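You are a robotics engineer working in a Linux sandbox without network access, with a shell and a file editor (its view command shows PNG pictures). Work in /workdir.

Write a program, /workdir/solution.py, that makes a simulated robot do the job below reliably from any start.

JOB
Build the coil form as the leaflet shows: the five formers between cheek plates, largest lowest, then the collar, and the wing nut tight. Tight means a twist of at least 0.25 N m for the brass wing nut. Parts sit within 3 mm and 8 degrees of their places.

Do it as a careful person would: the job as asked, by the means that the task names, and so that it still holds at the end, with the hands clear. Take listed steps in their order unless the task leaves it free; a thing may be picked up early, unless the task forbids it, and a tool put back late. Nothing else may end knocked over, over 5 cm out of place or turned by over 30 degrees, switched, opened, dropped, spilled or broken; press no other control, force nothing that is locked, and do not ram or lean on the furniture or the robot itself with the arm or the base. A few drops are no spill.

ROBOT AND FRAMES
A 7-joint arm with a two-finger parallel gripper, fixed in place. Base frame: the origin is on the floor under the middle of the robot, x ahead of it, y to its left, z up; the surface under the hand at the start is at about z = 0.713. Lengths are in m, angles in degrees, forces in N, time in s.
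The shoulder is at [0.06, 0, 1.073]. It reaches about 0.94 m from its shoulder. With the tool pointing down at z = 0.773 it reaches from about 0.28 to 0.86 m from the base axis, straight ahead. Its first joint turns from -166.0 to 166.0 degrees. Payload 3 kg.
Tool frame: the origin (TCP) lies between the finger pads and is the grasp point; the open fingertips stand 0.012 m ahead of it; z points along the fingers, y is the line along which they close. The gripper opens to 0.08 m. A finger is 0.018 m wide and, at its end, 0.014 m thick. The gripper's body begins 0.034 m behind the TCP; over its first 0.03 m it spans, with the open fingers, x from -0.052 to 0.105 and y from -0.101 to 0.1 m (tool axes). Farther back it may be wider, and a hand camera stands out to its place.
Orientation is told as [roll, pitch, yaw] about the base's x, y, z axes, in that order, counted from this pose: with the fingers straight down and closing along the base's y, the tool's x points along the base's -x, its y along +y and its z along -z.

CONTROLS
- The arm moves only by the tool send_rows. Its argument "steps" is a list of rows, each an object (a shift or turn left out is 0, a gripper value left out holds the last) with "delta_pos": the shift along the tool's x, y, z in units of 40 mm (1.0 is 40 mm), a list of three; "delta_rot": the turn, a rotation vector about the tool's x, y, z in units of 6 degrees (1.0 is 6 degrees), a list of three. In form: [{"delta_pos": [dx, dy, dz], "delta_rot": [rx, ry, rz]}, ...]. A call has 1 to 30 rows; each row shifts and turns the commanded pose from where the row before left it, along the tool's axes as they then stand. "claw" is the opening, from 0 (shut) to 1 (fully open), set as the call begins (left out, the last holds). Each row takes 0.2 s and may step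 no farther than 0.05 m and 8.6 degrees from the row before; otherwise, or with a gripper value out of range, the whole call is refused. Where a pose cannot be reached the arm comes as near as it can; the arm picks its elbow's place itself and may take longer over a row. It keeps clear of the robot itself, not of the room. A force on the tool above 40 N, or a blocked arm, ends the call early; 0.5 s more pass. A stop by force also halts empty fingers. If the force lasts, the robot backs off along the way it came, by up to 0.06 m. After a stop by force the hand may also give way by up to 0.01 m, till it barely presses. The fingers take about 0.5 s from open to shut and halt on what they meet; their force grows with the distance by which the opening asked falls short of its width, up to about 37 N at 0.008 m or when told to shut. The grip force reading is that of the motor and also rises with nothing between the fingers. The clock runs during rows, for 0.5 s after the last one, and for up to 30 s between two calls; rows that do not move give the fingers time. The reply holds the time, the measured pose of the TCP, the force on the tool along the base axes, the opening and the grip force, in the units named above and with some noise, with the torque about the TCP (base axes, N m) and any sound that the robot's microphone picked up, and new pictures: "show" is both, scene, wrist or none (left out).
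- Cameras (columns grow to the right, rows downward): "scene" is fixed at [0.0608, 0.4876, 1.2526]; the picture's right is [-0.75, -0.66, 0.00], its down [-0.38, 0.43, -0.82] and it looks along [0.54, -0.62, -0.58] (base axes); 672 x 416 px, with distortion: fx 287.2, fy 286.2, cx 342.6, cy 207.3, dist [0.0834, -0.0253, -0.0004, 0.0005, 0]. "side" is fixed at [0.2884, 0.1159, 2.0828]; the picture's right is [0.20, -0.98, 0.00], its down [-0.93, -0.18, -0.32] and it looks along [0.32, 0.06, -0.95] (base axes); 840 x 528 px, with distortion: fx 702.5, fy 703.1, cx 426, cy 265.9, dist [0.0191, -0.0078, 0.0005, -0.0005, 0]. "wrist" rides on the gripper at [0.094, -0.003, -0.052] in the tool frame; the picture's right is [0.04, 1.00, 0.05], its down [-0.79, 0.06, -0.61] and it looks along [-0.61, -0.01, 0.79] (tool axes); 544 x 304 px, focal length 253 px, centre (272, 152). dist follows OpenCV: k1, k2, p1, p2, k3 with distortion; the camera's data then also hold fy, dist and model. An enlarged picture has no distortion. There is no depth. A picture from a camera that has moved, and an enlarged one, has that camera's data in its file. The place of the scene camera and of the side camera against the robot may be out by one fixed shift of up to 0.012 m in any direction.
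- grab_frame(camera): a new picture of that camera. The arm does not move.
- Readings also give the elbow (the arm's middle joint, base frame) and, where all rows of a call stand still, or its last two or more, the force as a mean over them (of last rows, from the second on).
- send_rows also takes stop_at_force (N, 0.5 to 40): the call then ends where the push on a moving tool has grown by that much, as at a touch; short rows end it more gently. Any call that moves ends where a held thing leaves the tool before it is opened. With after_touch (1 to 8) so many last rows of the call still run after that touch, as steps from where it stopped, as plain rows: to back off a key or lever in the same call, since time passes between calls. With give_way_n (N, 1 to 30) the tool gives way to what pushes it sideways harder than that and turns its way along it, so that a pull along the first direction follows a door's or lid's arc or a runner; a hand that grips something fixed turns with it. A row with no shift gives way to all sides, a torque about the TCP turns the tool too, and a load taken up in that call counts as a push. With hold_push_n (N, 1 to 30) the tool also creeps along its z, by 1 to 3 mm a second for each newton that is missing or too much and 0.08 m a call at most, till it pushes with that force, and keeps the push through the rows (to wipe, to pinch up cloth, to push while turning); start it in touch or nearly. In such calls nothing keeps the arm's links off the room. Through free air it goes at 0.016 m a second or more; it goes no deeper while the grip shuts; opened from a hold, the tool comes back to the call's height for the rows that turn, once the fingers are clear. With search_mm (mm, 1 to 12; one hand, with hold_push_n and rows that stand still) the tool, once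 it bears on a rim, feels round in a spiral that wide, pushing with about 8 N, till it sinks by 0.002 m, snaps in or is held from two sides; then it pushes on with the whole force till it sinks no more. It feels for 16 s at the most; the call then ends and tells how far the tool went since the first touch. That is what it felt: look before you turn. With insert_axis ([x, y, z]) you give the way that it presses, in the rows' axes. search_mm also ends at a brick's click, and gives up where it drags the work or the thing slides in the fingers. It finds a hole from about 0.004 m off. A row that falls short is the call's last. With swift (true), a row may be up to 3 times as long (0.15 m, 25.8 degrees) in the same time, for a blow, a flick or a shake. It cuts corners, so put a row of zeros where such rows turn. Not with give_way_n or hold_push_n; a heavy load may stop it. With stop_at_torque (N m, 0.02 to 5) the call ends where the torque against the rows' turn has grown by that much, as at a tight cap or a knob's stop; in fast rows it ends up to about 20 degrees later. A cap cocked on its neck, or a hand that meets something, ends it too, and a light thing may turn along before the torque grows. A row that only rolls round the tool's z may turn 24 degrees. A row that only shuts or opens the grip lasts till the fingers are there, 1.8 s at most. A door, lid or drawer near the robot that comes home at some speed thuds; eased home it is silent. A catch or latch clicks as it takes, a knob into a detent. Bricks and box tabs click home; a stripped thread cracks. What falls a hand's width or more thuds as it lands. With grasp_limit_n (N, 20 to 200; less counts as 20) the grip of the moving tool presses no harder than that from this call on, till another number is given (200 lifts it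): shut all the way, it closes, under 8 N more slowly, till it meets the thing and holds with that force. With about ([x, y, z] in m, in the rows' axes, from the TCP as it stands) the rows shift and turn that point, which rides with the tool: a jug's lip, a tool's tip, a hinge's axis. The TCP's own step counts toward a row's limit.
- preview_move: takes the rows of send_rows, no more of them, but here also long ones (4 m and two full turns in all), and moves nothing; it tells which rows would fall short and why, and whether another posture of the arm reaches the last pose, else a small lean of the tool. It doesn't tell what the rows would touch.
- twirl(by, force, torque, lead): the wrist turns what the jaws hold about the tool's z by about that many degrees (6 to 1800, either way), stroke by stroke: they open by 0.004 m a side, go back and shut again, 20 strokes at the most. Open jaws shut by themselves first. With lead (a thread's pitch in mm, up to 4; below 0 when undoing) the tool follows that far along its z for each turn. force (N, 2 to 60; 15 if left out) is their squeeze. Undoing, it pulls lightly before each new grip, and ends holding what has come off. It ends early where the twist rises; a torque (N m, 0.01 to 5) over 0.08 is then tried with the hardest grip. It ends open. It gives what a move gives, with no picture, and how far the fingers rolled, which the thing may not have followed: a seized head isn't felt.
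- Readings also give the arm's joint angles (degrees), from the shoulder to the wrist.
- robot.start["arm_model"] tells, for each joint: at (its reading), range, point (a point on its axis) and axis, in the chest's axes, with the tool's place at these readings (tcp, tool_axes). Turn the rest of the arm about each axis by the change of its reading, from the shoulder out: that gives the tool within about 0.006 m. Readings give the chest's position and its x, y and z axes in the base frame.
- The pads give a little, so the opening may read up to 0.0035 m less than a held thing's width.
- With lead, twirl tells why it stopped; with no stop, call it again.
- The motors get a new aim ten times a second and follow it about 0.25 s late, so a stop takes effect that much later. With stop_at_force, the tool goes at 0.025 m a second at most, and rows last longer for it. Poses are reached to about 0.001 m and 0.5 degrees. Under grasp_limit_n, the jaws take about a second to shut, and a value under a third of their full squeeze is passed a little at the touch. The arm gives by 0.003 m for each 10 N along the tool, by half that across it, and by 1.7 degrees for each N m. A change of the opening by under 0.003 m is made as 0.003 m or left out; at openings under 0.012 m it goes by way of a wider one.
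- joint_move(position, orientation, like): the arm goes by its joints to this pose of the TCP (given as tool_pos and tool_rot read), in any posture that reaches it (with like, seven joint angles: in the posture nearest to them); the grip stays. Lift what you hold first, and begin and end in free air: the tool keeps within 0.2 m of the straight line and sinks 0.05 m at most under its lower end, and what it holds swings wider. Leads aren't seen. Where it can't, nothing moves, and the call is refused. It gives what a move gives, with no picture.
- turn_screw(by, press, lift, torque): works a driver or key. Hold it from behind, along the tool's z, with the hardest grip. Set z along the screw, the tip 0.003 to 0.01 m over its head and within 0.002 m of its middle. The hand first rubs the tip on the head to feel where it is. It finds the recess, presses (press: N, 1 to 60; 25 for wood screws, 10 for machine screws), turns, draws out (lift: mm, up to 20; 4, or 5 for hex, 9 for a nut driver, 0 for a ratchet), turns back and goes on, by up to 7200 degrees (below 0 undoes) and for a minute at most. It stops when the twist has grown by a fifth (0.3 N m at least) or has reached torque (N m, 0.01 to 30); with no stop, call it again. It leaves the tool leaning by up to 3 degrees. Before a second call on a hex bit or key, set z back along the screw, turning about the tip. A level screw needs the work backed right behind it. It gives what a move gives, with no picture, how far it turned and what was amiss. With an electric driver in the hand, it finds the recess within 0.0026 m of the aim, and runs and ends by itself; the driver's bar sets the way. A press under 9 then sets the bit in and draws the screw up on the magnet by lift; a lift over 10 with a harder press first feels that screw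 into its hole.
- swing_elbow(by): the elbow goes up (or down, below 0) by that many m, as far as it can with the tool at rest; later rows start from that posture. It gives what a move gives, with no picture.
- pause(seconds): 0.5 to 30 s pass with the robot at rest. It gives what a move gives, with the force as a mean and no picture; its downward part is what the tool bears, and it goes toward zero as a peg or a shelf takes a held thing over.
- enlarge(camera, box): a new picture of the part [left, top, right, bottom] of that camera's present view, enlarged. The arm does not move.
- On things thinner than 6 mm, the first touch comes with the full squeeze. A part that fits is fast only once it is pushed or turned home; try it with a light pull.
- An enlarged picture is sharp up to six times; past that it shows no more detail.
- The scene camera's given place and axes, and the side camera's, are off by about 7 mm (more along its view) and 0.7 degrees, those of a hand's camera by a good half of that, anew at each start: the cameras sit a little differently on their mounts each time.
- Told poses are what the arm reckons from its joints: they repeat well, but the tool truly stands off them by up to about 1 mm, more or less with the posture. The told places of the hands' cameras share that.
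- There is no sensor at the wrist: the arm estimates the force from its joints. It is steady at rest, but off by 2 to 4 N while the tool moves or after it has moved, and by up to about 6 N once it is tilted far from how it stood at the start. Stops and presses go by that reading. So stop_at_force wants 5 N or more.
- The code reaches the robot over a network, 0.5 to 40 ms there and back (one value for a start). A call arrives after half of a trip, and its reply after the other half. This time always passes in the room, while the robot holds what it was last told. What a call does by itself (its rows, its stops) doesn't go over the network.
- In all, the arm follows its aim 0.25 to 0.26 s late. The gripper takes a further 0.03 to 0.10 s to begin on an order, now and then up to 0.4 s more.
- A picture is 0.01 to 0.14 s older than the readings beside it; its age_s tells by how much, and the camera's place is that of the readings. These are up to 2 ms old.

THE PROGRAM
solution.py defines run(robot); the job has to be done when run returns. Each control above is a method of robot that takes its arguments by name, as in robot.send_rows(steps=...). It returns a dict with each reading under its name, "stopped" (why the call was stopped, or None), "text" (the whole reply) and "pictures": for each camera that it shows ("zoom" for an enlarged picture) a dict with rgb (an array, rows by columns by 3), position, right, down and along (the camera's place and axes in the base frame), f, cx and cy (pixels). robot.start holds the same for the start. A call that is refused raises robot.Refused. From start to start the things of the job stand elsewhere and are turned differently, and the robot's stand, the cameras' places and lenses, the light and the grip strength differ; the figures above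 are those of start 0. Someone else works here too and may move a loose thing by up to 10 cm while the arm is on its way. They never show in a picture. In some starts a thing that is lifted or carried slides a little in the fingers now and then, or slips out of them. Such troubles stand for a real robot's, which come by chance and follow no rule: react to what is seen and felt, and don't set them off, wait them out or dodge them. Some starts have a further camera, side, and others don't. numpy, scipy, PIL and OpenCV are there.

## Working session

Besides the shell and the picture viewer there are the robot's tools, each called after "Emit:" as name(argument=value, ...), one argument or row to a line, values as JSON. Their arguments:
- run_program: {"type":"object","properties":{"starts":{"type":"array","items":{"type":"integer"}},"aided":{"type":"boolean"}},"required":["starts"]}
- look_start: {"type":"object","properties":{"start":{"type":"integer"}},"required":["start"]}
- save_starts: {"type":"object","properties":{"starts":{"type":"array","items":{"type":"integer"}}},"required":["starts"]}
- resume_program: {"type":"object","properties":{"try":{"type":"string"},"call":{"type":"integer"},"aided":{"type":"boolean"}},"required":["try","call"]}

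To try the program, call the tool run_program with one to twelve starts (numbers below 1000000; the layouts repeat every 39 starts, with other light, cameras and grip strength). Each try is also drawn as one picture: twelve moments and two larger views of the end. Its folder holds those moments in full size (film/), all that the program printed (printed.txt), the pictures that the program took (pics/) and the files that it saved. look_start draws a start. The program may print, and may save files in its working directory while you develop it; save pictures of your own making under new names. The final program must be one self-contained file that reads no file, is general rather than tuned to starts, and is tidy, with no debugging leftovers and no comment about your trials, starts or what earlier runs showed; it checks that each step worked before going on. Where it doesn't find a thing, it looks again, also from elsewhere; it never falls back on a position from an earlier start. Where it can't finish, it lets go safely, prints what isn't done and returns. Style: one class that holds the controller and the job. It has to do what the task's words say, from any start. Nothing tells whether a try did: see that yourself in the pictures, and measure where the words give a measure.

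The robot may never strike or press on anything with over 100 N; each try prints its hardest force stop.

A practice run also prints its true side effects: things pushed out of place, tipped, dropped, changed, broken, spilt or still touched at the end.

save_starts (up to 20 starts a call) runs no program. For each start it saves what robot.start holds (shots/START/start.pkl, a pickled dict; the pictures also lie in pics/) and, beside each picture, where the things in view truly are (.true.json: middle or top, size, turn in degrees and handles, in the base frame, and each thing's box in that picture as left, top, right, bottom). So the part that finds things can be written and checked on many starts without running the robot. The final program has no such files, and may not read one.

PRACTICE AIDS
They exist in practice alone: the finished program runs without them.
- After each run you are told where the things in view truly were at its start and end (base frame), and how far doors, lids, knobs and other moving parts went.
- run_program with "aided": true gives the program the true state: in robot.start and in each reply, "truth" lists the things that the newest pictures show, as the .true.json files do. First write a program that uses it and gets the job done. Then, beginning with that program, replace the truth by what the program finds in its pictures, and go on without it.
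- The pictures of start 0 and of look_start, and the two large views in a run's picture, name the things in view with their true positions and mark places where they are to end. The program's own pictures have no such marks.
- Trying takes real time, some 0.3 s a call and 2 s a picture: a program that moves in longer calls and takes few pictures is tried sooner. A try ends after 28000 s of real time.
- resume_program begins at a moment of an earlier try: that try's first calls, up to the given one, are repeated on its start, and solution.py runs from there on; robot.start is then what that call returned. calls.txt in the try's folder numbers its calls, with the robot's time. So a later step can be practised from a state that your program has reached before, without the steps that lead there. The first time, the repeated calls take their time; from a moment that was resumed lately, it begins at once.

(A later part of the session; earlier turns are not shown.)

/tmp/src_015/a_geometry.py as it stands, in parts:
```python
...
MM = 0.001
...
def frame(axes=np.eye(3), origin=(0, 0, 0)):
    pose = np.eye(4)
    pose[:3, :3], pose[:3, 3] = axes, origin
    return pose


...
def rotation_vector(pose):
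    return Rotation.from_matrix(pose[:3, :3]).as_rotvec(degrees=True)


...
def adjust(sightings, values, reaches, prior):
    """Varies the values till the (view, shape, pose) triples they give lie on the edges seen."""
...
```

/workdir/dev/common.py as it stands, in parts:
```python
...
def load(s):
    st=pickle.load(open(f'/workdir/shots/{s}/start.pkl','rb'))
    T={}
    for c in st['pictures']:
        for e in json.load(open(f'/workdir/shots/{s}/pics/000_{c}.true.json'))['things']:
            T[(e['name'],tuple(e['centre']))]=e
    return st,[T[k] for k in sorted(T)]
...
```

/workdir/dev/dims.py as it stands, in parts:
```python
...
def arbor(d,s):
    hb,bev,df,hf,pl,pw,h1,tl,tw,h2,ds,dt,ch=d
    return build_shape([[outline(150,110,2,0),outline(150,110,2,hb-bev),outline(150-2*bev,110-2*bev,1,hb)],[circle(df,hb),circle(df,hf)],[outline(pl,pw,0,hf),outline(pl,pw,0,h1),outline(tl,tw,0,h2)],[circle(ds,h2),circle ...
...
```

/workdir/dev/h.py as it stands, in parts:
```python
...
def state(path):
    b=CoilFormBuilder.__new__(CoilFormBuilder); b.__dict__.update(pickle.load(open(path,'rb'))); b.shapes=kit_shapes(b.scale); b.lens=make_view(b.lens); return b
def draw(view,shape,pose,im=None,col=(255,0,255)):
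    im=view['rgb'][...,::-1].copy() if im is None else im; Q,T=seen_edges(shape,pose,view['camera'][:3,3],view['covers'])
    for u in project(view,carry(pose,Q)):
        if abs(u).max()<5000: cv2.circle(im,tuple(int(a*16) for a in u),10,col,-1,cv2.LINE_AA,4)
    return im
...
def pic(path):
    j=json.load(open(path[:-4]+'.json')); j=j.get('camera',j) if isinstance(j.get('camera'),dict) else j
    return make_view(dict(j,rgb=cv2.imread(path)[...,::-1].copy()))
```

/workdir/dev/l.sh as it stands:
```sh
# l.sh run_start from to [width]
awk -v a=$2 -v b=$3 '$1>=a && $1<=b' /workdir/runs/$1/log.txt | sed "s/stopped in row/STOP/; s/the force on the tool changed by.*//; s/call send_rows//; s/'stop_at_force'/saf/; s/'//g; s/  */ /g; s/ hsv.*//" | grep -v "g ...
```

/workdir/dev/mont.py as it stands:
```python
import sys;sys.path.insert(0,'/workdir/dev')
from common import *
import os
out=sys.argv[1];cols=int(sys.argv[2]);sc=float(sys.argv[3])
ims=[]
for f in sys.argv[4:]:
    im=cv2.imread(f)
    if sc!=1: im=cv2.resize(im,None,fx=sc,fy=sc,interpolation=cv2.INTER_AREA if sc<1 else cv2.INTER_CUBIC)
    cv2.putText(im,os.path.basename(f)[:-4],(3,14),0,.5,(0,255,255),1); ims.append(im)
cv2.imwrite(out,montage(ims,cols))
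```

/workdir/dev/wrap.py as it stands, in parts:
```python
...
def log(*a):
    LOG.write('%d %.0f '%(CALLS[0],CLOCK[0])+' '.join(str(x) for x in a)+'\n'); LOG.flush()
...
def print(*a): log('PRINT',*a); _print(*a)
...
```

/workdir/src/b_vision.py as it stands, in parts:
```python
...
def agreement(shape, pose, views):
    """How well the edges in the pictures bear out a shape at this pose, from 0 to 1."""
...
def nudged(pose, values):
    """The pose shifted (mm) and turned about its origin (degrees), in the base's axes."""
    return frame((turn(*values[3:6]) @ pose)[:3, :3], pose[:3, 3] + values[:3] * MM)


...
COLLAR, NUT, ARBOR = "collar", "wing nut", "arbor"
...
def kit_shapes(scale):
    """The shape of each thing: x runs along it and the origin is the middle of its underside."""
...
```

```bash
cd /workdir && python - <<'E'
import json,glob,re,numpy as np
for s in [196,198,200,201,202,203,205,208,211,212,213,214]:
    T={}
    for f in glob.glob(f'shots/{s}/pics/*.true.json'):
        j=json.load(open(f)); j=j if isinstance(j,list) else j.get('things',j)
        for e in j: T[e['name']]=e
    a=T['former arbor']; p=T['brown cheek plate']
    l=[l for l in open(f'runs/021_start{s}/log.txt') if ' CAL ' in l][0]
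    v=[float(x) for x in re.findall(r'-?\d+\.?\d*',l.split('CAL')[1])]
    sc=max(a['size'])/.1497 if 0 else a['size'][2]/.1488
    z0=a['centre'][2]-a['size'][2]/2
    print(s,a['size'],p['size'],'true s %.4f / %.4f cal %.4f err %.2f%%'%(sc,max(p['size'])/.108,v[5],(v[5]/sc-1)*100),'dxyz',np.round(np.array(v[:3])-np.array([*a['centre'][:2],z0])*1e3,1),'top err %.1f'%(v[2]+148.8*v[5]-1e3*(z0+a['size'][2])),v[6:9])
E
```

```text
196 [0.11, 0.15, 0.149] [0.056, 0.108, 0.005] true s 1.0013 / 1.0000 cal 0.9989 err -0.24% dxyz [-1.3  0.5  0.7] top err 0.3 [-1.9, 3.3, 6.8]
198 [0.104, 0.142, 0.14] [0.053, 0.102, 0.005] true s 0.9409 / 0.9444 cal 0.9435 err 0.28% dxyz [-0.4 -1.  -0.2] top err 0.2 [-2.3, -3.9, -3.6]
200 [0.103, 0.141, 0.139] [0.053, 0.101, 0.005] true s 0.9341 / 0.9352 cal 0.9386 err 0.48% dxyz [ 0.4  0.  -0.7] top err -0.0 [-1.2, 2.6, -7.4]
201 [0.103, 0.14, 0.139] [0.052, 0.101, 0.005] true s 0.9341 / 0.9352 cal 0.9317 err -0.26% dxyz [ 0.  -0.6  1.1] top err 0.7 [0.1, 0.1, -8.2]
202 [0.11, 0.15, 0.149] [0.056, 0.108, 0.005] true s 1.0013 / 1.0000 cal 0.9972 err -0.41% dxyz [ 0.5 -0.4  0.4] top err -0.2 [-3.2, 0.0, -4.8]
203 [0.112, 0.153, 0.151] [0.057, 0.11, 0.005] true s 1.0148 / 1.0185 cal 1.0192 err 0.44% dxyz [ 0.8 -0.4 -0.1] top err 0.6 [-3.9, 4.0, -3.9]
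205 [0.115, 0.157, 0.155] [0.059, 0.113, 0.005] true s 1.0417 / 1.0463 cal 1.0470 err 0.51% dxyz [-0.8 -0.7 -0.9] top err -0.1 [-1.7, 0.9, -7.3]
208 [0.106, 0.145, 0.144] [0.054, 0.105, 0.005] true s 0.9677 / 0.9722 cal 0.9586 err -0.94% dxyz [ 0.1 -0.8  0.8] top err -0.6 [-0.1, -0.6, 2.9]
211 [0.113, 0.154, 0.152] [0.057, 0.111, 0.005] true s 1.0215 / 1.0278 cal 1.0075 err -1.37% dxyz [0.1 0.5 0.8] top err -1.3 [-2.3, 4.4, 4.5]
212 [0.113, 0.154, 0.152] [0.057, 0.111, 0.005] true s 1.0215 / 1.0278 cal 1.0247 err 0.31% dxyz [-0.3  0.  -0.3] top err 0.2 [-4.7, -0.4, -3.4]
213 [0.108, 0.148, 0.146] [0.055, 0.106, 0.005] true s 0.9812 / 0.9815 cal 0.9804 err -0.08% dxyz [ 0.   0.2 -0.4] top err -0.5 [-1.0, 0.2, -4.8]
214 [0.106, 0.144, 0.143] [0.054, 0.104, 0.005] true s 0.9610 / 0.9630 cal 0.9639 err 0.30% dxyz [ 0.8  0.4 -0.8] top err -0.4 [-5.0, 0.6, 0.5]
```

```bash
cd /workdir && head -12 runs/021_start211/calls.txt | cut -c1-120; cat > dev/t9.py <<'E'
from h import *
import re
def calviews(run):
    L=[l for l in open(f'/workdir/runs/{run}/log.txt') if ' CAL ' in l][0]; n=int(L.split()[0])
    fs=sorted(glob.glob(f'/workdir/runs/{run}/pics/*_zoom.png')); ids=[int(os.path.basename(f).split('_')[0]) for f in fs]
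    ids=[i for i in ids if i<=n]; ends=[i for i in ids if i+1 not in ids and i-1 in ids and i-2 in ids]
    b=state(f'/workdir/runs/{run}/ov/st{n}.pkl')
    views=[pic(f'/workdir/runs/{run}/pics/{k:03d}_zoom.png') for i in ends for k in (i-1,i)]
    return b,views
def truth(s):
    T={}
    for f in glob.glob(f'/workdir/shots/{s}/pics/*.true.json'):
        j=json.load(open(f)); j=j if isinstance(j,list) else j.get('things',j)
        for e in j: T[e['name']]=e
    a=T['former arbor']; sc=(sum(a['size'])+sum(T['brown cheek plate']['size'][:2]))/(.11+.15+.1485+.108+.056)
    return sc,np.array([*a['centre'][:2],a['centre'][2]-.07425*sc])
def solve(b,views,unsure=(4,4,6,.5,.5,.5,200,200,10,20,6),reaches=(3,1.5,.8,.5),start=None):
    first=b.arbor; unsure=np.array(unsure); expected=np.r_[np.zeros(8),(b.bench-first[2,3])/MM,0,0]
    v0=np.r_[b.mount[:3,3]/MM,rotation_vector(b.mount),0,0,0,0,(b.scale-1)*100] if start is None else start
    def outl(v):
        m=nudged(np.eye(4),v[:6]); s=nudged(first,np.r_[v[6:9],0,0,v[9]])@frame(np.eye(3)*(1+v[10]/100))
        return [(dict(w,camera=w['told']@m),kit_shapes(1.0)[ARBOR],s) for w in views]
    v=adjust(outl,v0,reaches,lambda v:(v-expected)/unsure)
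    return v,outl(v)
if __name__=='__main__':
    s=int(sys.argv[1]); b,views=calviews(f'021_start{s}'); sc,o=truth(s); print(len(views),sc,o)
    v,O=solve(b,views); print(v.round(2).tolist(),[round(agreement(sh,p,[w]),2).item() for w,sh,p in O])
    ims=[draw(w,sh,p) for w,sh,p in O]
    ims+= [ims[0]*0]*(-len(ims)%4)
    cv2.imwrite('/workdir/dev/a.png',cv2.resize(np.vstack([np.hstack(ims[i:i+4]) for i in range(0,len(ims),4)]),None,fx=.8,fy=.8,interpolation=cv2.INTER_AREA))
E
cd dev && python t9.py 211
```

```text
1 2.2 s send_rows
2 2.2 s grab_frame
3 3.7 s enlarge
4 6.8 s send_rows
5 6.8 s grab_frame
6 6.9 s enlarge
7 7.0 s enlarge
8 7.0 s enlarge
9 8.9 s send_rows
10 8.9 s grab_frame
11 9.1 s enlarge
12 9.2 s enlarge
16 1.0253275109170306 [0.5 0.6 0.7]
[-2.25, 4.36, 4.48, 0.14, 0.38, -0.38, -0.01, 0.14, 0.82, 0.2, 0.3] [0.87, 0.86, 0.81, 0.7, 0.83, 0.77, 0.87, 0.86, 0.88, 0.72, 0.86, 0.81, 0.82, 0.77, 0.91, 0.73]
```

View /workdir/dev/a.png

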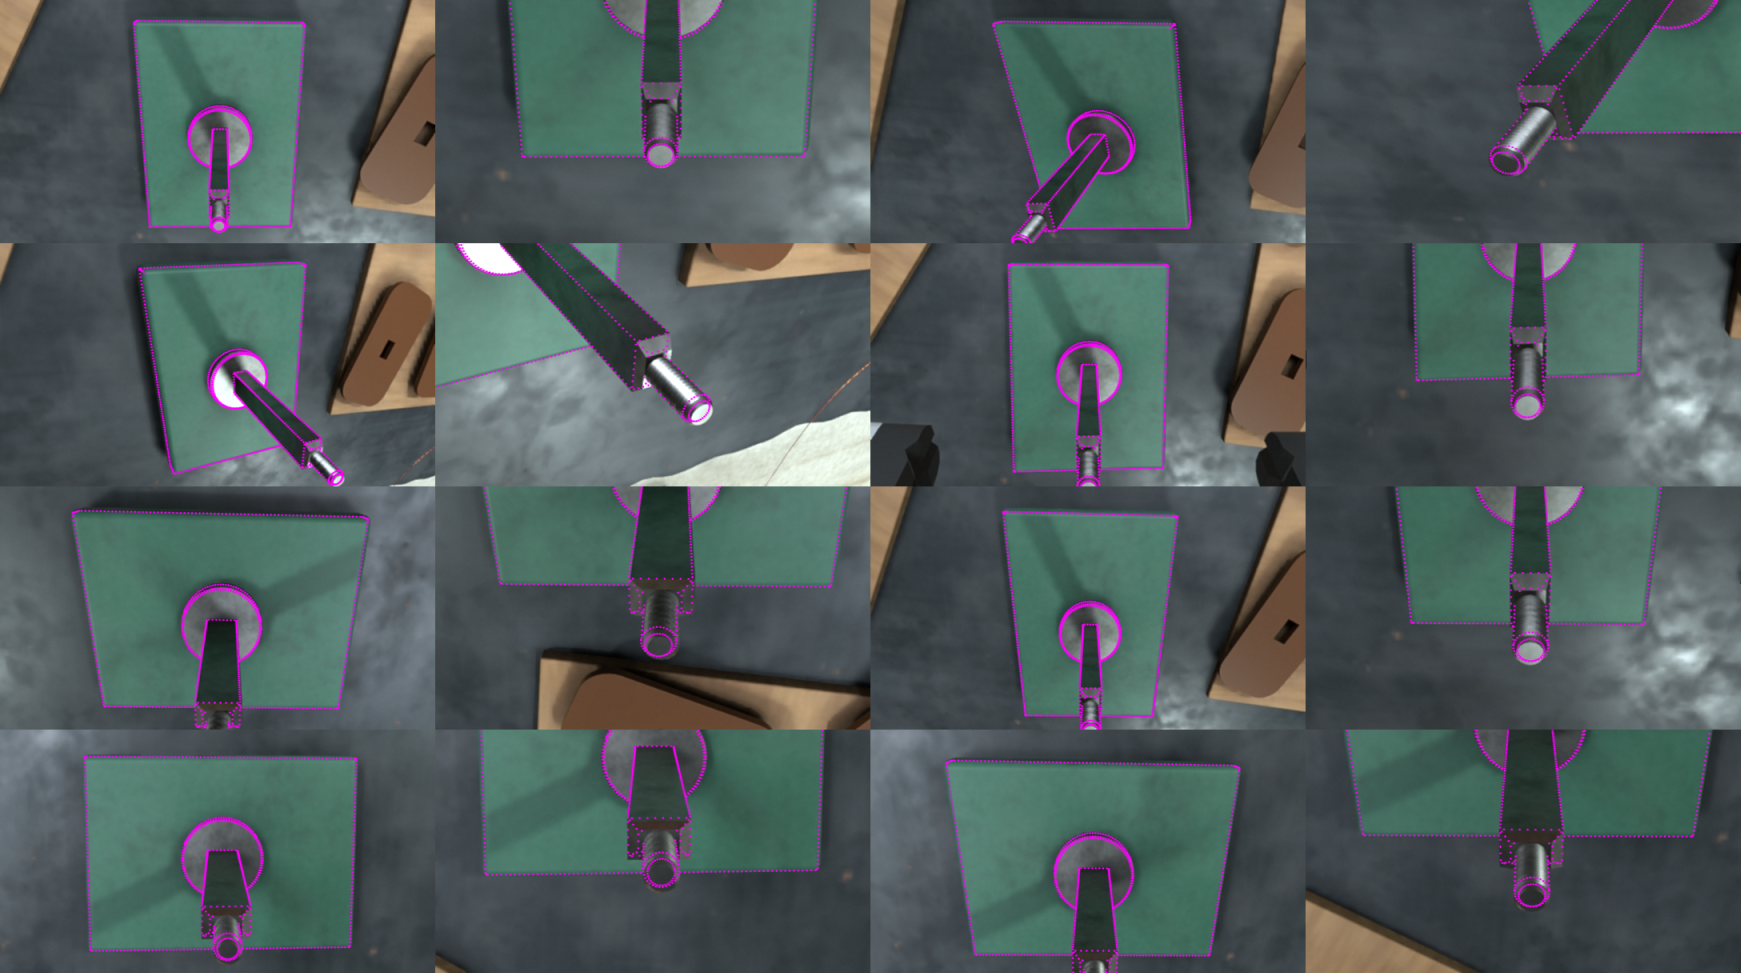

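```bash
cd /workdir/dev && cat > t10.py <<'E'
from t9 import *
import t9
full=kit_shapes(1.0)[ARBOR]; E=full['edges']; base=np.linalg.norm(E[:,0,:2],axis=1)>.03
def variant(w):
    e=E.copy(); e[base,1]*=w
    return dict(full,edges=e if w else e[~base])
for s in [196,198,200,201,202,203,205,208,211,212,213,214]:
    b,views=calviews(f'021_start{s}'); sc,o=truth(s); out='%d n%d'%(s,len(views)//2)
    for w in (1,.2,0):
        sh=variant(w); t9.kit_shapes=lambda k:{ARBOR:sh}
        v,O=solve(b,views,reaches=(3,1.5,.8,.5))
        z=b.arbor[2,3]*1e3+v[8]; e=1+v[10]/100
        out+=' | s%+.2f z%+.1f top%+.1f mz%+.1f xy %.1f %.1f'%((e/sc-1)*100,z-o[2]*1e3,z+148.8*e-(o[2]*1e3+148.5*sc),v[2],*(b.arbor[:2,3]*1e3+v[6:8]-o[:2]*1e3))
    print(out,flush=True)
E
python t10.py
```

```text
196 n10 | s-0.35 z+0.5 top+0.3 mz+7.3 xy -1.4 0.4 | s-0.30 z+0.6 top+0.5 mz+7.2 xy -1.4 0.4 | s-0.30 z+0.7 top+0.5 mz+7.4 xy -1.4 0.4
198 n8 | s-0.48 z+0.6 top+0.2 mz-3.1 xy -0.4 -1.0 | s-0.23 z+0.6 top+0.5 mz-4.2 xy -0.4 -1.0 | s-0.34 z+0.8 top+0.6 mz-4.4 xy -0.4 -1.0
200 n11 | s+0.11 z-0.5 top-0.0 mz-7.5 xy 0.5 -0.0 | s-0.17 z-0.1 top-0.1 mz-7.6 xy 0.4 -0.0 | s-0.49 z+0.2 top-0.2 mz-7.6 xy 0.4 -0.0
201 n10 | s-0.34 z+0.9 top+0.7 mz-8.1 xy 0.1 -0.7 | s-0.47 z+1.0 top+0.7 mz-8.0 xy 0.2 -0.7 | s-0.65 z+1.2 top+0.6 mz-8.0 xy 0.2 -0.7
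202 n10 | s+0.10 z+0.0 top+0.5 mz-5.1 xy 0.5 -0.3 | s-0.17 z+0.3 top+0.4 mz-5.0 xy 0.5 -0.4 | s-0.60 z+0.9 top+0.4 mz-5.0 xy 0.5 -0.4
203 n11 | s+0.06 z-0.0 top+0.4 mz-3.8 xy 0.8 -0.4 | s-0.04 z+0.0 top+0.3 mz-3.7 xy 0.8 -0.4 | s-0.12 z+0.1 top+0.2 mz-3.7 xy 0.8 -0.4
205 n9 | s+0.15 z-0.8 top-0.2 mz-7.5 xy -0.8 -0.7 | s+0.05 z-0.6 top-0.3 mz-7.5 xy -0.7 -0.6 | s-0.18 z-0.4 top-0.3 mz-7.5 xy -0.7 -0.6
208 n11 | s-0.68 z+0.5 top-0.2 mz+2.8 xy 0.2 -1.0 | s-0.74 z+0.7 top-0.1 mz+2.6 xy 0.2 -1.0 | s-0.80 z+0.8 top-0.1 mz+2.6 xy 0.3 -1.0
211 n8 | s-2.18 z+1.8 top-1.2 mz+4.5 xy 0.1 0.7 | s-0.08 z-0.6 top-0.4 mz+4.7 xy 0.1 0.3 | s-0.30 z-0.3 top-0.4 mz+4.7 xy 0.1 0.3
212 n9 | s-0.08 z-0.3 top-0.2 mz-3.2 xy -0.3 0.1 | s-0.17 z-0.3 top-0.2 mz-3.2 xy -0.3 -0.0 | s-0.27 z-0.2 top-0.3 mz-3.2 xy -0.3 -0.1
213 n12 | s-0.02 z-0.7 top-0.4 mz-4.8 xy 0.0 0.1 | s-0.17 z-0.5 top-0.5 mz-4.8 xy 0.1 0.1 | s-0.36 z-0.3 top-0.5 mz-4.7 xy 0.1 0.1
214 n9 | s+0.16 z-0.7 top-0.2 mz+0.4 xy 0.8 0.3 | s+0.06 z-0.7 top-0.3 mz+0.4 xy 0.8 0.3 | s-0.01 z-0.5 top-0.3 mz+0.4 xy 0.8 0.3
```

```bash
cd /workdir && cat runs/01[3-6]*/log.txt runs/021*/log.txt | grep " accept " | awk '{print $7,$6,$9,$10,$11,$12}' | sort -n | grep -v "^0.[0-4]" | head -14; sh dev/l.sh 021_start208 505 560 180 | grep -v "candidates\|survey [a-z]" | head -40; grep TRUTH runs/021_start208/log.txt | sed -n 3,5p | grep -o "('brown[^)]*)" | grep -v " 50[78], 52[23]"
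```

```text
0.50 cheek [ 0.1 -3.8 0.
0.61 cheek [-1.5 -2.1 -3.2] [14.5
0.68 cheek [ 2.1 -5. 0.
0.69 cheek [ 0. -0.2 0.
0.83 cheek [ 0.2 -0.2 0.
0.84 cheek [-0.1 -0.4 -0. ]
0.84 cheek [-0.2 0.3 0. ]
0.86 cheek [ 0. -0.4 0.
0.87 cheek [-0.2 0. 0. ]
0.87 cheek [0.3 0.1 0. ]
0.87 collar [-0.1 -0.4 -0. ]
0.88 cheek [-0.1 0.1 0. ]
0.88 cheek [-0.2 0.4 0. ]
0.88 collar [-0.1 -0.4 -0. ]
508 591 {saf: 7.0} [296.5 787.9 734.6] F [1.0, -0.9, -0.2] Tz 0.07 w 0.0659 q7 -107.7 
509 592 {claw: 0.0} [296.5 788. 734.6] F [1.1, -1.0, -0.1] Tz 0.07 w 0.0534 q7 -107.7 
510 594 {saf: 12} [296.5 788.3 760. ] F [0.1, -1.0, -0.9] Tz -0.13 w 0.0534 q7 -107.1 
511 597 {} [339.7 739.5 888.9] F [1.2, -2.4, 0.9] Tz 0.25 w 0.0 q7 -76.5 heard: thud | STOP 11: the held thing left the tool; the commanded pose is now the measured one
511 597 PRINT Trying again: the cheek plate slipped out of the fingers.
513 598 ADD 10 cheek plate real 635 cpu 59
519 604 fit 155 check_arbor arbor 0.70 d [ 0. -0.4 0. ] [-0. -0. 0.3] 
520 604 fit 156 accept cheek 0.00 d [0. 0. 0.] [ 0. 0. -0.] 
521 604 fit 157 trace_part cheek 0.43 d [ 5.4 -8.6 -0. ] [ 0. -0. 3.8] 
522 604 fit 158 trace_part cheek 0.00 d [0. 0. 0.] [ 0. 0. -0.] 
525 608 survey [339.7 739.5] missing {}
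527 610 survey [362. 743.3] missing {}
528 610 fit 160 confirm cheek 0.94 d [0.5 0.2 0. ] [0. 0. 0.] share 1.00
530 612 fit 161 confirm cheek 0.93 d [-0.2 0.6 -1.3] [ 0. -0. -0.1] share 1.00
530 612 grasp cheek plate [362.3 744. 724.3] y142.6 t10.1 tool [-4. 0. 7.9] y-180.0 t160.0 open 12.0 fall 0 [690.4 21.3 39.1 87. ]
532 623 {saf: 12} [363. 741.7 777.6] F [-0.2, -0.8, -1.4] Tz -0.17 w 0.0659 q7 85.7 
533 623 fit 162 confirm cheek 0.88 d [ 0.1 0.9 -0. ] [ 0. 0. -0.] share 1.00
537 627 {saf: 7.0} [363.8 741.3 747.4] F [0.3, -0.3, -0.1] Tz -0.12 w 0.0659 q7 85.2 STOP 3: 
537 627 PRINT Trying again: the fingers landed on something beside the cheek plate.
539 628 ADD 10 cheek plate real 661 cpu 61
541 633 survey [362.4 744.9] missing {}
542 633 fit 163 confirm cheek 0.95 d [-1.5 -2.2 0. ] [ 0. -0. -0.3] share 1.00
544 634 fit 164 confirm cheek 0.93 d [-0.6 0.5 0. ] [ 0. -0. 0.1] share 1.00
544 634 grasp cheek plate [360.3 743.3 724.4] y142.3 t10.1 tool [-27.1 0. 6.9] y-180.0 t170.0 open 12.0 fall 0 [686.5 5.7 38.8 99. ]
546 645 {saf: 12} [380.6 727.4 777.3] F [1.1, -1.2, -0.7] Tz 0.02 w 0.0659 q7 94.0 
547 645 fit 165 confirm cheek 0.91 d [ 0.7 0.5 -0. ] [ 0. 0. -0.3] share 1.00
549 647 {saf: 7.0} [380.8 726.4 744.5] F [0.8, -2.1, 1.7] Tz -0.02 w 0.0661 q7 93.9 STOP 4: 
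549 647 PRINT Trying again: the fingers landed on something beside the cheek plate.
551 649 ADD 10 cheek plate real 677 cpu 62
553 653 survey [361. 743.8] missing {}
554 653 fit 166 confirm cheek 0.95 d [-0.3 -1. 0. ] [0. 0. 0.2] share 1.00
556 655 fit 167 confirm cheek 0.93 d [-0.6 0.4 0. ] [ 0. -0. 0.] share 1.00
556 655 grasp cheek plate [360.1 743.2 724.4] y142.3 t10.1 tool [19. -0. 6.9] y-0.0 t170.0 open 12.0 fall 0 [698.7 4.8 41.7 -77. ]
558 665 {saf: 12} [344.3 755.2 774.5] F [0.2, -0.5, -0.9] Tz 0.14 w 0.0659 q7 -67.8 
559 665 fit 168 confirm cheek 0.86 d [ 0.8 0.2 -1.2] [ 0. -0. -0.] share 1.00
('brown', 362, 745, 725, 53.0, 9)
('brown', 362, 745, 725, 52.0, 9)
('brown', 361, 744, 725, 52.0, 9)
```

```bash
cd /workdir && sh dev/l.sh 021_start208 604 880 165 | grep -v "candidates\|survey\|ADD\|saf: 1[02]" | cut -c1-165 | head -64; grep TRUTH runs/021_start208/log.txt | grep -o "('brass[^)]*)" | tr '\n' ' '
```

```text
604 721 {saf: 8} [506.9 522.8 848.7] F [2.0, -2.7, -0.4] Tz 0.05 w 0.0301 q7 -46.9 
607 723 fit 178 accept collar 0.97 d [-0. -0.1 0. ] [ 0. 0. -0.7] share 1.00
610 727 fit 179 confirm wing 0.81 d [ 0.4 -0.3 -0. ] [-0. -0. 2.4] share 1.00
612 729 fit 180 confirm wing 0.82 d [-0.6 0.2 -0. ] [-0. 0. -1.6] share 0.83
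612 729 grasp wing nut [626.6 229.9 725. ] y87.8 t90.0 tool [-1.2 3.9 17.8] y-73.0 t140.0 open 13.0 fall 0 [654.4 38.5 80.2 -33. ]
615 738 fit 181 confirm wing 0.80 d [ 0.2 -0.1 -0. ] [ 0. -0. -0.5] share 1.00
617 741 {saf: 7.0} [628.7 248.4 730.3] F [1.2, -2.0, 4.7] Tz -0.1 w 0.055 q7 -35.6 
618 743 {claw: 0.0} [628.7 248.5 730.3] F [1.5, -1.8, 3.0] Tz -0.09 w 0.0 q7 -35.5 
619 744 PRINT Trying again: the fingers did not close on the wing nut.
624 750 fit 182 confirm wing 0.07 d [-0.5 -0.2 -0. ] [ 0. -0. 0.2] 
633 750 nutc 7 5.2s [[616.4 193.3 730. ] y169.2 t124.0, [620.1 199.5 725. ] y63.1 t90.0, [498.2 275.8 725. ] y-140.8 t90.0, [654.5 179.1 722.2] y83.7 t81.2]
637 757 fit 192 confirm wing 0.81 d [ 0.2 -0.6 -0. ] [-0. 0. -0.2] share 0.90
639 759 fit 193 confirm wing 0.80 d [-0.3 0.4 -0. ] [-0. -0. 0.5] share 0.91
639 759 grasp wing nut [618.2 192.9 722.3] y170.3 t124.0 tool [-0. 4.5 11.6] y90.0 t51.0 open 13.0 fall 0 [526.3 10. 26.6 -53. ]
642 768 fit 194 confirm wing 0.83 d [ 0.6 -0.5 -1.8] [-0. -0. 0.1] share 0.70
648 774 {saf: 7.0} [617. 180.7 728.6] F [1.3, -1.6, 0.2] Tz -0.04 w 0.055 q7 -57.4 STOP 4: 
648 774 PRINT Trying again: the fingers landed on something beside the wing nut.
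653 780 fit 195 confirm wing 0.80 d [0.1 0.6 0. ] [-0. -0. -0.6] share 0.90
655 781 fit 196 confirm wing 0.82 d [ 0. -0.3 0. ] [-0. 0. -0.] share 0.92
655 781 drag 2.9050000000000002 [618.9 192.6 720.6] y169.8 t124.0 to [630.3 196.5 720.6] y169.8 t124.0 tool [ 0. 18.7 -4.8] y-17.8 t56.0 0.012 2.3s
658 795 fit 197 confirm wing 0.79 d [ 0.1 -0.3 0. ] [-0. 0. 0.1] share 0.92
660 798 {saf: 7.0} [617.7 185.7 735. ] F [-0.2, -1.6, 1.1] Tz 0.1 w 0.0118 q7 -152.6 STOP 7: 
661 800 {saf: 25} [629.1 190.1 734.8] F [-2.1, -1.9, 4.6] Tz -0.05 w 0.0122 q7 -153.1 
672 806 nutc 7 4.8s [[619.8 195.4 730. ] y178.8 t124.0, [624.3 202.6 725. ] y65.7 t90.0, [635.5 202.8 725. ] y88.2 t90.0, [669. 169.6 725. ] y60.5 t90.0]
676 813 fit 207 confirm wing 0.80 d [ 0. 0.3 -0. ] [0. 0. 0.2] share 0.90
678 815 fit 208 confirm wing 0.81 d [ 2.7 0.9 -9. ] [ 0. -0. -0.] share 0.92
678 815 grasp wing nut [622.9 196.4 721.1] y179.6 t124.0 tool [-0. 4.8 10.5] y90.0 t68.0 open 13.0 fall 0 [ 523.5 32.1 22. -101. ]
681 825 fit 209 confirm wing 0.77 d [ 0.5 -0.2 -0.8] [ 0. -0. 0.1] share 0.87
687 831 {saf: 7.0} [623.8 184.6 729.4] F [0.9, -1.8, -1.7] Tz -0.04 w 0.055 q7 -91.0 STOP 3: 
687 831 PRINT Trying again: the fingers landed on something beside the wing nut.
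692 837 fit 210 confirm wing 0.82 d [-0.2 0. 0. ] [-0. -0. -0.6] share 0.90
694 839 fit 211 confirm wing 0.81 d [ 0.3 -0.6 0. ] [-0. 0. 0.1] share 0.92
694 839 drag 3.15669052280528 [623.4 195.7 720.2] y179.3 t124.0 to [599.7 187.5 720.2] y179.3 t124.0 tool [-0.1 18.2 -9.7] y-90.4 t76.0 0.012 1.9s
697 850 fit 212 confirm wing 0.85 d [-0.1 -0. 0. ] [ 0. -0. 0.3] share 0.93
699 853 {saf: 7.0} [622.5 193.8 738.4] F [0.7, -0.8, -2.0] Tz -0.11 w 0.0146 q7 61.6 STOP 6: 
700 856 {saf: 25} [599.9 185.5 736.6] F [0.3, -0.6, -0.8] Tz -0.11 w 0.0117 q7 58.1 
711 861 nutc 7 4.9s [[603.6 201.5 725. ] y86.4 t90.0, [605.6 202.3 720.2] y107.0 t92.0, [605.3 202. 723.3] y154.7 t104.2, [618. 206.7 730. ] y133.8 t124.0]
715 867 fit 222 confirm wing 0.82 d [-0.1 0.3 -0. ] [-0. -0. -0.] share 0.69
717 869 fit 223 confirm wing 0.80 d [-0.2 -0.5 -0. ] [-0. 0. 1.5] share 0.87
717 869 grasp wing nut [606.7 202.4 715.5] y86.1 t90.0 tool [ 0.9 3. 13.9] y73.0 t102.0 open 13.0 fall 0 [508.5 34.8 19.3 -99. ]
720 879 fit 224 confirm wing 0.79 d [0.1 0.1 0.1] [ 0.7 5.5 -1.1] share 0.88
720 879 PRINT Trying again: the wing nut is not where it was.
725 884 fit 225 confirm wing 0.82 d [-0.2 0.2 -0. ] [ 0. -0. -0.] share 0.69
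727 886 fit 226 confirm wing 0.83 d [ 0.3 -0.3 -0. ] [-0. -0. 0.1] share 0.82
727 886 grasp wing nut [607. 202.5 715.6] y86.2 t90.2 tool [ 0.6 3. 13.8] y78.5 t101.8 open 13.0 fall 0 [508.6 36. 19. -99. ]
730 896 fit 227 confirm wing 0.78 d [-0.2 -0.2 0. ] [-0. 0. -0.] share 0.88
732 899 {saf: 7.0} [606. 188.6 727. ] F [-1.2, -0.1, -0.3] Tz -0.03 w 0.0547 q7 -86.4 STOP 5: 
732 899 PRINT Trying again: the fingers landed on something beside the wing nut.
737 904 fit 228 confirm wing 0.81 d [ 0.2 0.6 -0. ] [ 0. -0. -0.1] share 0.70
739 906 fit 229 confirm wing 0.84 d [-0.2 -0.3 -0. ] [-0. -0. 0.2] share 0.82
739 906 drag 1.8806702187886417 [606.8 202.6 715.6] y86.3 t90.2 to [630.2 211.2 715.6] y86.3 t90.2 tool [ 4.6 24.5 3.4] y-101.5 t109.7 0.012 1.4s
742 917 fit 230 confirm wing 0.80 d [ 0. -0.3 0. ] [ 0. 0. -0.2] share 0.91
744 920 {saf: 7.0} [608. 198.9 737.8] F [3.5, -2.6, 9.3] Tz -0.11 w 0.0093 q7 61.6 STOP 7: 
745 923 {saf: 25} [628.2 208.1 738.5] F [-1.8, -2.0, 9.1] Tz 0.03 w 0.0125 q7 65.3 
756 928 nutc 7 5.1s [[613.5 204.5 725. ] y83.4 t90.0, [615. 205.3 719.6] y89.0 t90.9, [614. 205. 723.9] y140.9 t105.3, [626.4 207.9 730. ] y134.1 t124.0]
760 935 fit 240 confirm wing 0.81 d [ 0.3 0.2 -0. ] [ 0. -0. -0.1] share 0.66
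762 936 fit 241 confirm wing 0.84 d [ 0. -0.3 -0. ] [ 0. -0. -0.2] share 0.56
762 936 drag 1.7844080153446156 [616.4 205.4 716.4] y83.4 t90.0 to [610.4 215.7 716.4] y83.4 t90.0 tool [ 6.6 21.6 7.8] y-107.0 t90.0 0.012 1.2s
765 949 fit 242 confirm wing 0.81 d [ 0.6 -0.4 -0. ] [-0. -0. 0.9] share 0.89
767 952 {saf: 7.0} [617.1 197.4 736.4] F [0.7, 0.1, 1.4] Tz -0.04 w 0.0122 q7 -149.9 STOP 7: 
768 954 {saf: 25} [609.4 207.5 734.2] F [1.0, -1.5, 0.2] Tz -0.04 w 0.0122 q7 -148.2 
779 960 nutc 7 5.0s [[621.1 201.7 725. ] y-98.1 t90.0, [608.3 199.3 725. ] y120.3 t90.0, [622.7 201.5 729.7] y86.6 t98.7, [625.3 205.2 716.9] y-162.1 t115.9]
783 967 fit 252 confirm wing 0.77 d [-0.1 0.1 -0. ] [-0. 0. 0.7] share 0.81
785 969 fit 253 confirm wing 0.78 d [ 0.1 -0.1 -0. ] [-0. 0. -0.4] share 0.85
('brass', 628, 241, 724, 178.0, 90) ('brass', 628, 241, 724, 178.0, 90) ('brass', 628, 241, 724, 178.0, 90) ('brass', 628, 241, 724, 178.0, 90) ('brass', 628, 241, 724, 178.0, 90) ('brass', 618, 185, 715, 170.0, 124) ('brass', 607, 339, 390, -50.0, 0) ('brass', 618, 185, 715, 170.0, 124) ('brass', 607, 339, 390, -50.0, 0) ('brass', 624, 188, 715, 179.0, 124) ('brass', 607, 339, 390, -50.0, 0) ('brass', 607, 193, 716, 175.0, 90) ('brass', 607, 339, 390, -50.0, 0) ('brass', 607, 193, 716, 175.0, 90) ('brass', 607, 339, 390, -50.0, 0) ('brass', 627, 169, 715, -180.0, 90) ('brass', 607, 339, 390, -50.0, 0) 
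```

```bash
cd /workdir && D=runs/021_start208/ov; python dev/mont.py dev/a.png 3 0.9 $D/181_*.jpg $D/194_*.jpg $D/209_*.jpg $D/227_*.jpg $D/242_*.jpg $D/253_*.jpg; sh dev/l.sh 021_start208 785 885 165 | grep "grasp\|drag\|PRINT\|claw: 0.0}"
```

```text
785 969 drag 2.1966666666666668 [624.1 202.2 716.5] y-100.0 t90.0 to [612.8 198.1 716.5] y-60.0 t90.0 tool [-8. 23.6 3.5] y-73.0 t109.7 0.012 1.9s
808 999 drag 1.8113125916741608 [622.6 201.6 715.7] y-89.1 t90.0 to [626.8 176.9 715.7] y-89.1 t90.0 tool [-6.6 21.6 7.8] y107.5 t90.0 0.012 1.2s
815 1018 PRINT Trying again: the wing nut cannot be gripped as it lies.
834 1034 grasp wing nut [625.3 179.1 717.6] y-91.5 t90.3 tool [-0.7 3. 13.8] y102.8 t101.7 open 13.0 fall 0 [ 521. 31.8 22.4 -103. ]
840 1048 {claw: 0.0} [627.5 164.9 721. ] F [-0.4, -2.7, 3.8] Tz 0.03 w 0.0418 q7 -89.4 
864 1082 grasp wing nut [659.1 344.5 716.3] y18.9 t0.0 tool [ 0. 0. 14.5] y-180.0 t180.0 open 12.0 fall 0 [ 618.2 0. 37.5 -169. ]
875 1103 {claw: 0.0} [659.7 343.8 728.7] F [0.4, -1.8, 0.4] Tz -0.09 w 0.0166 q7 -159.0 
```

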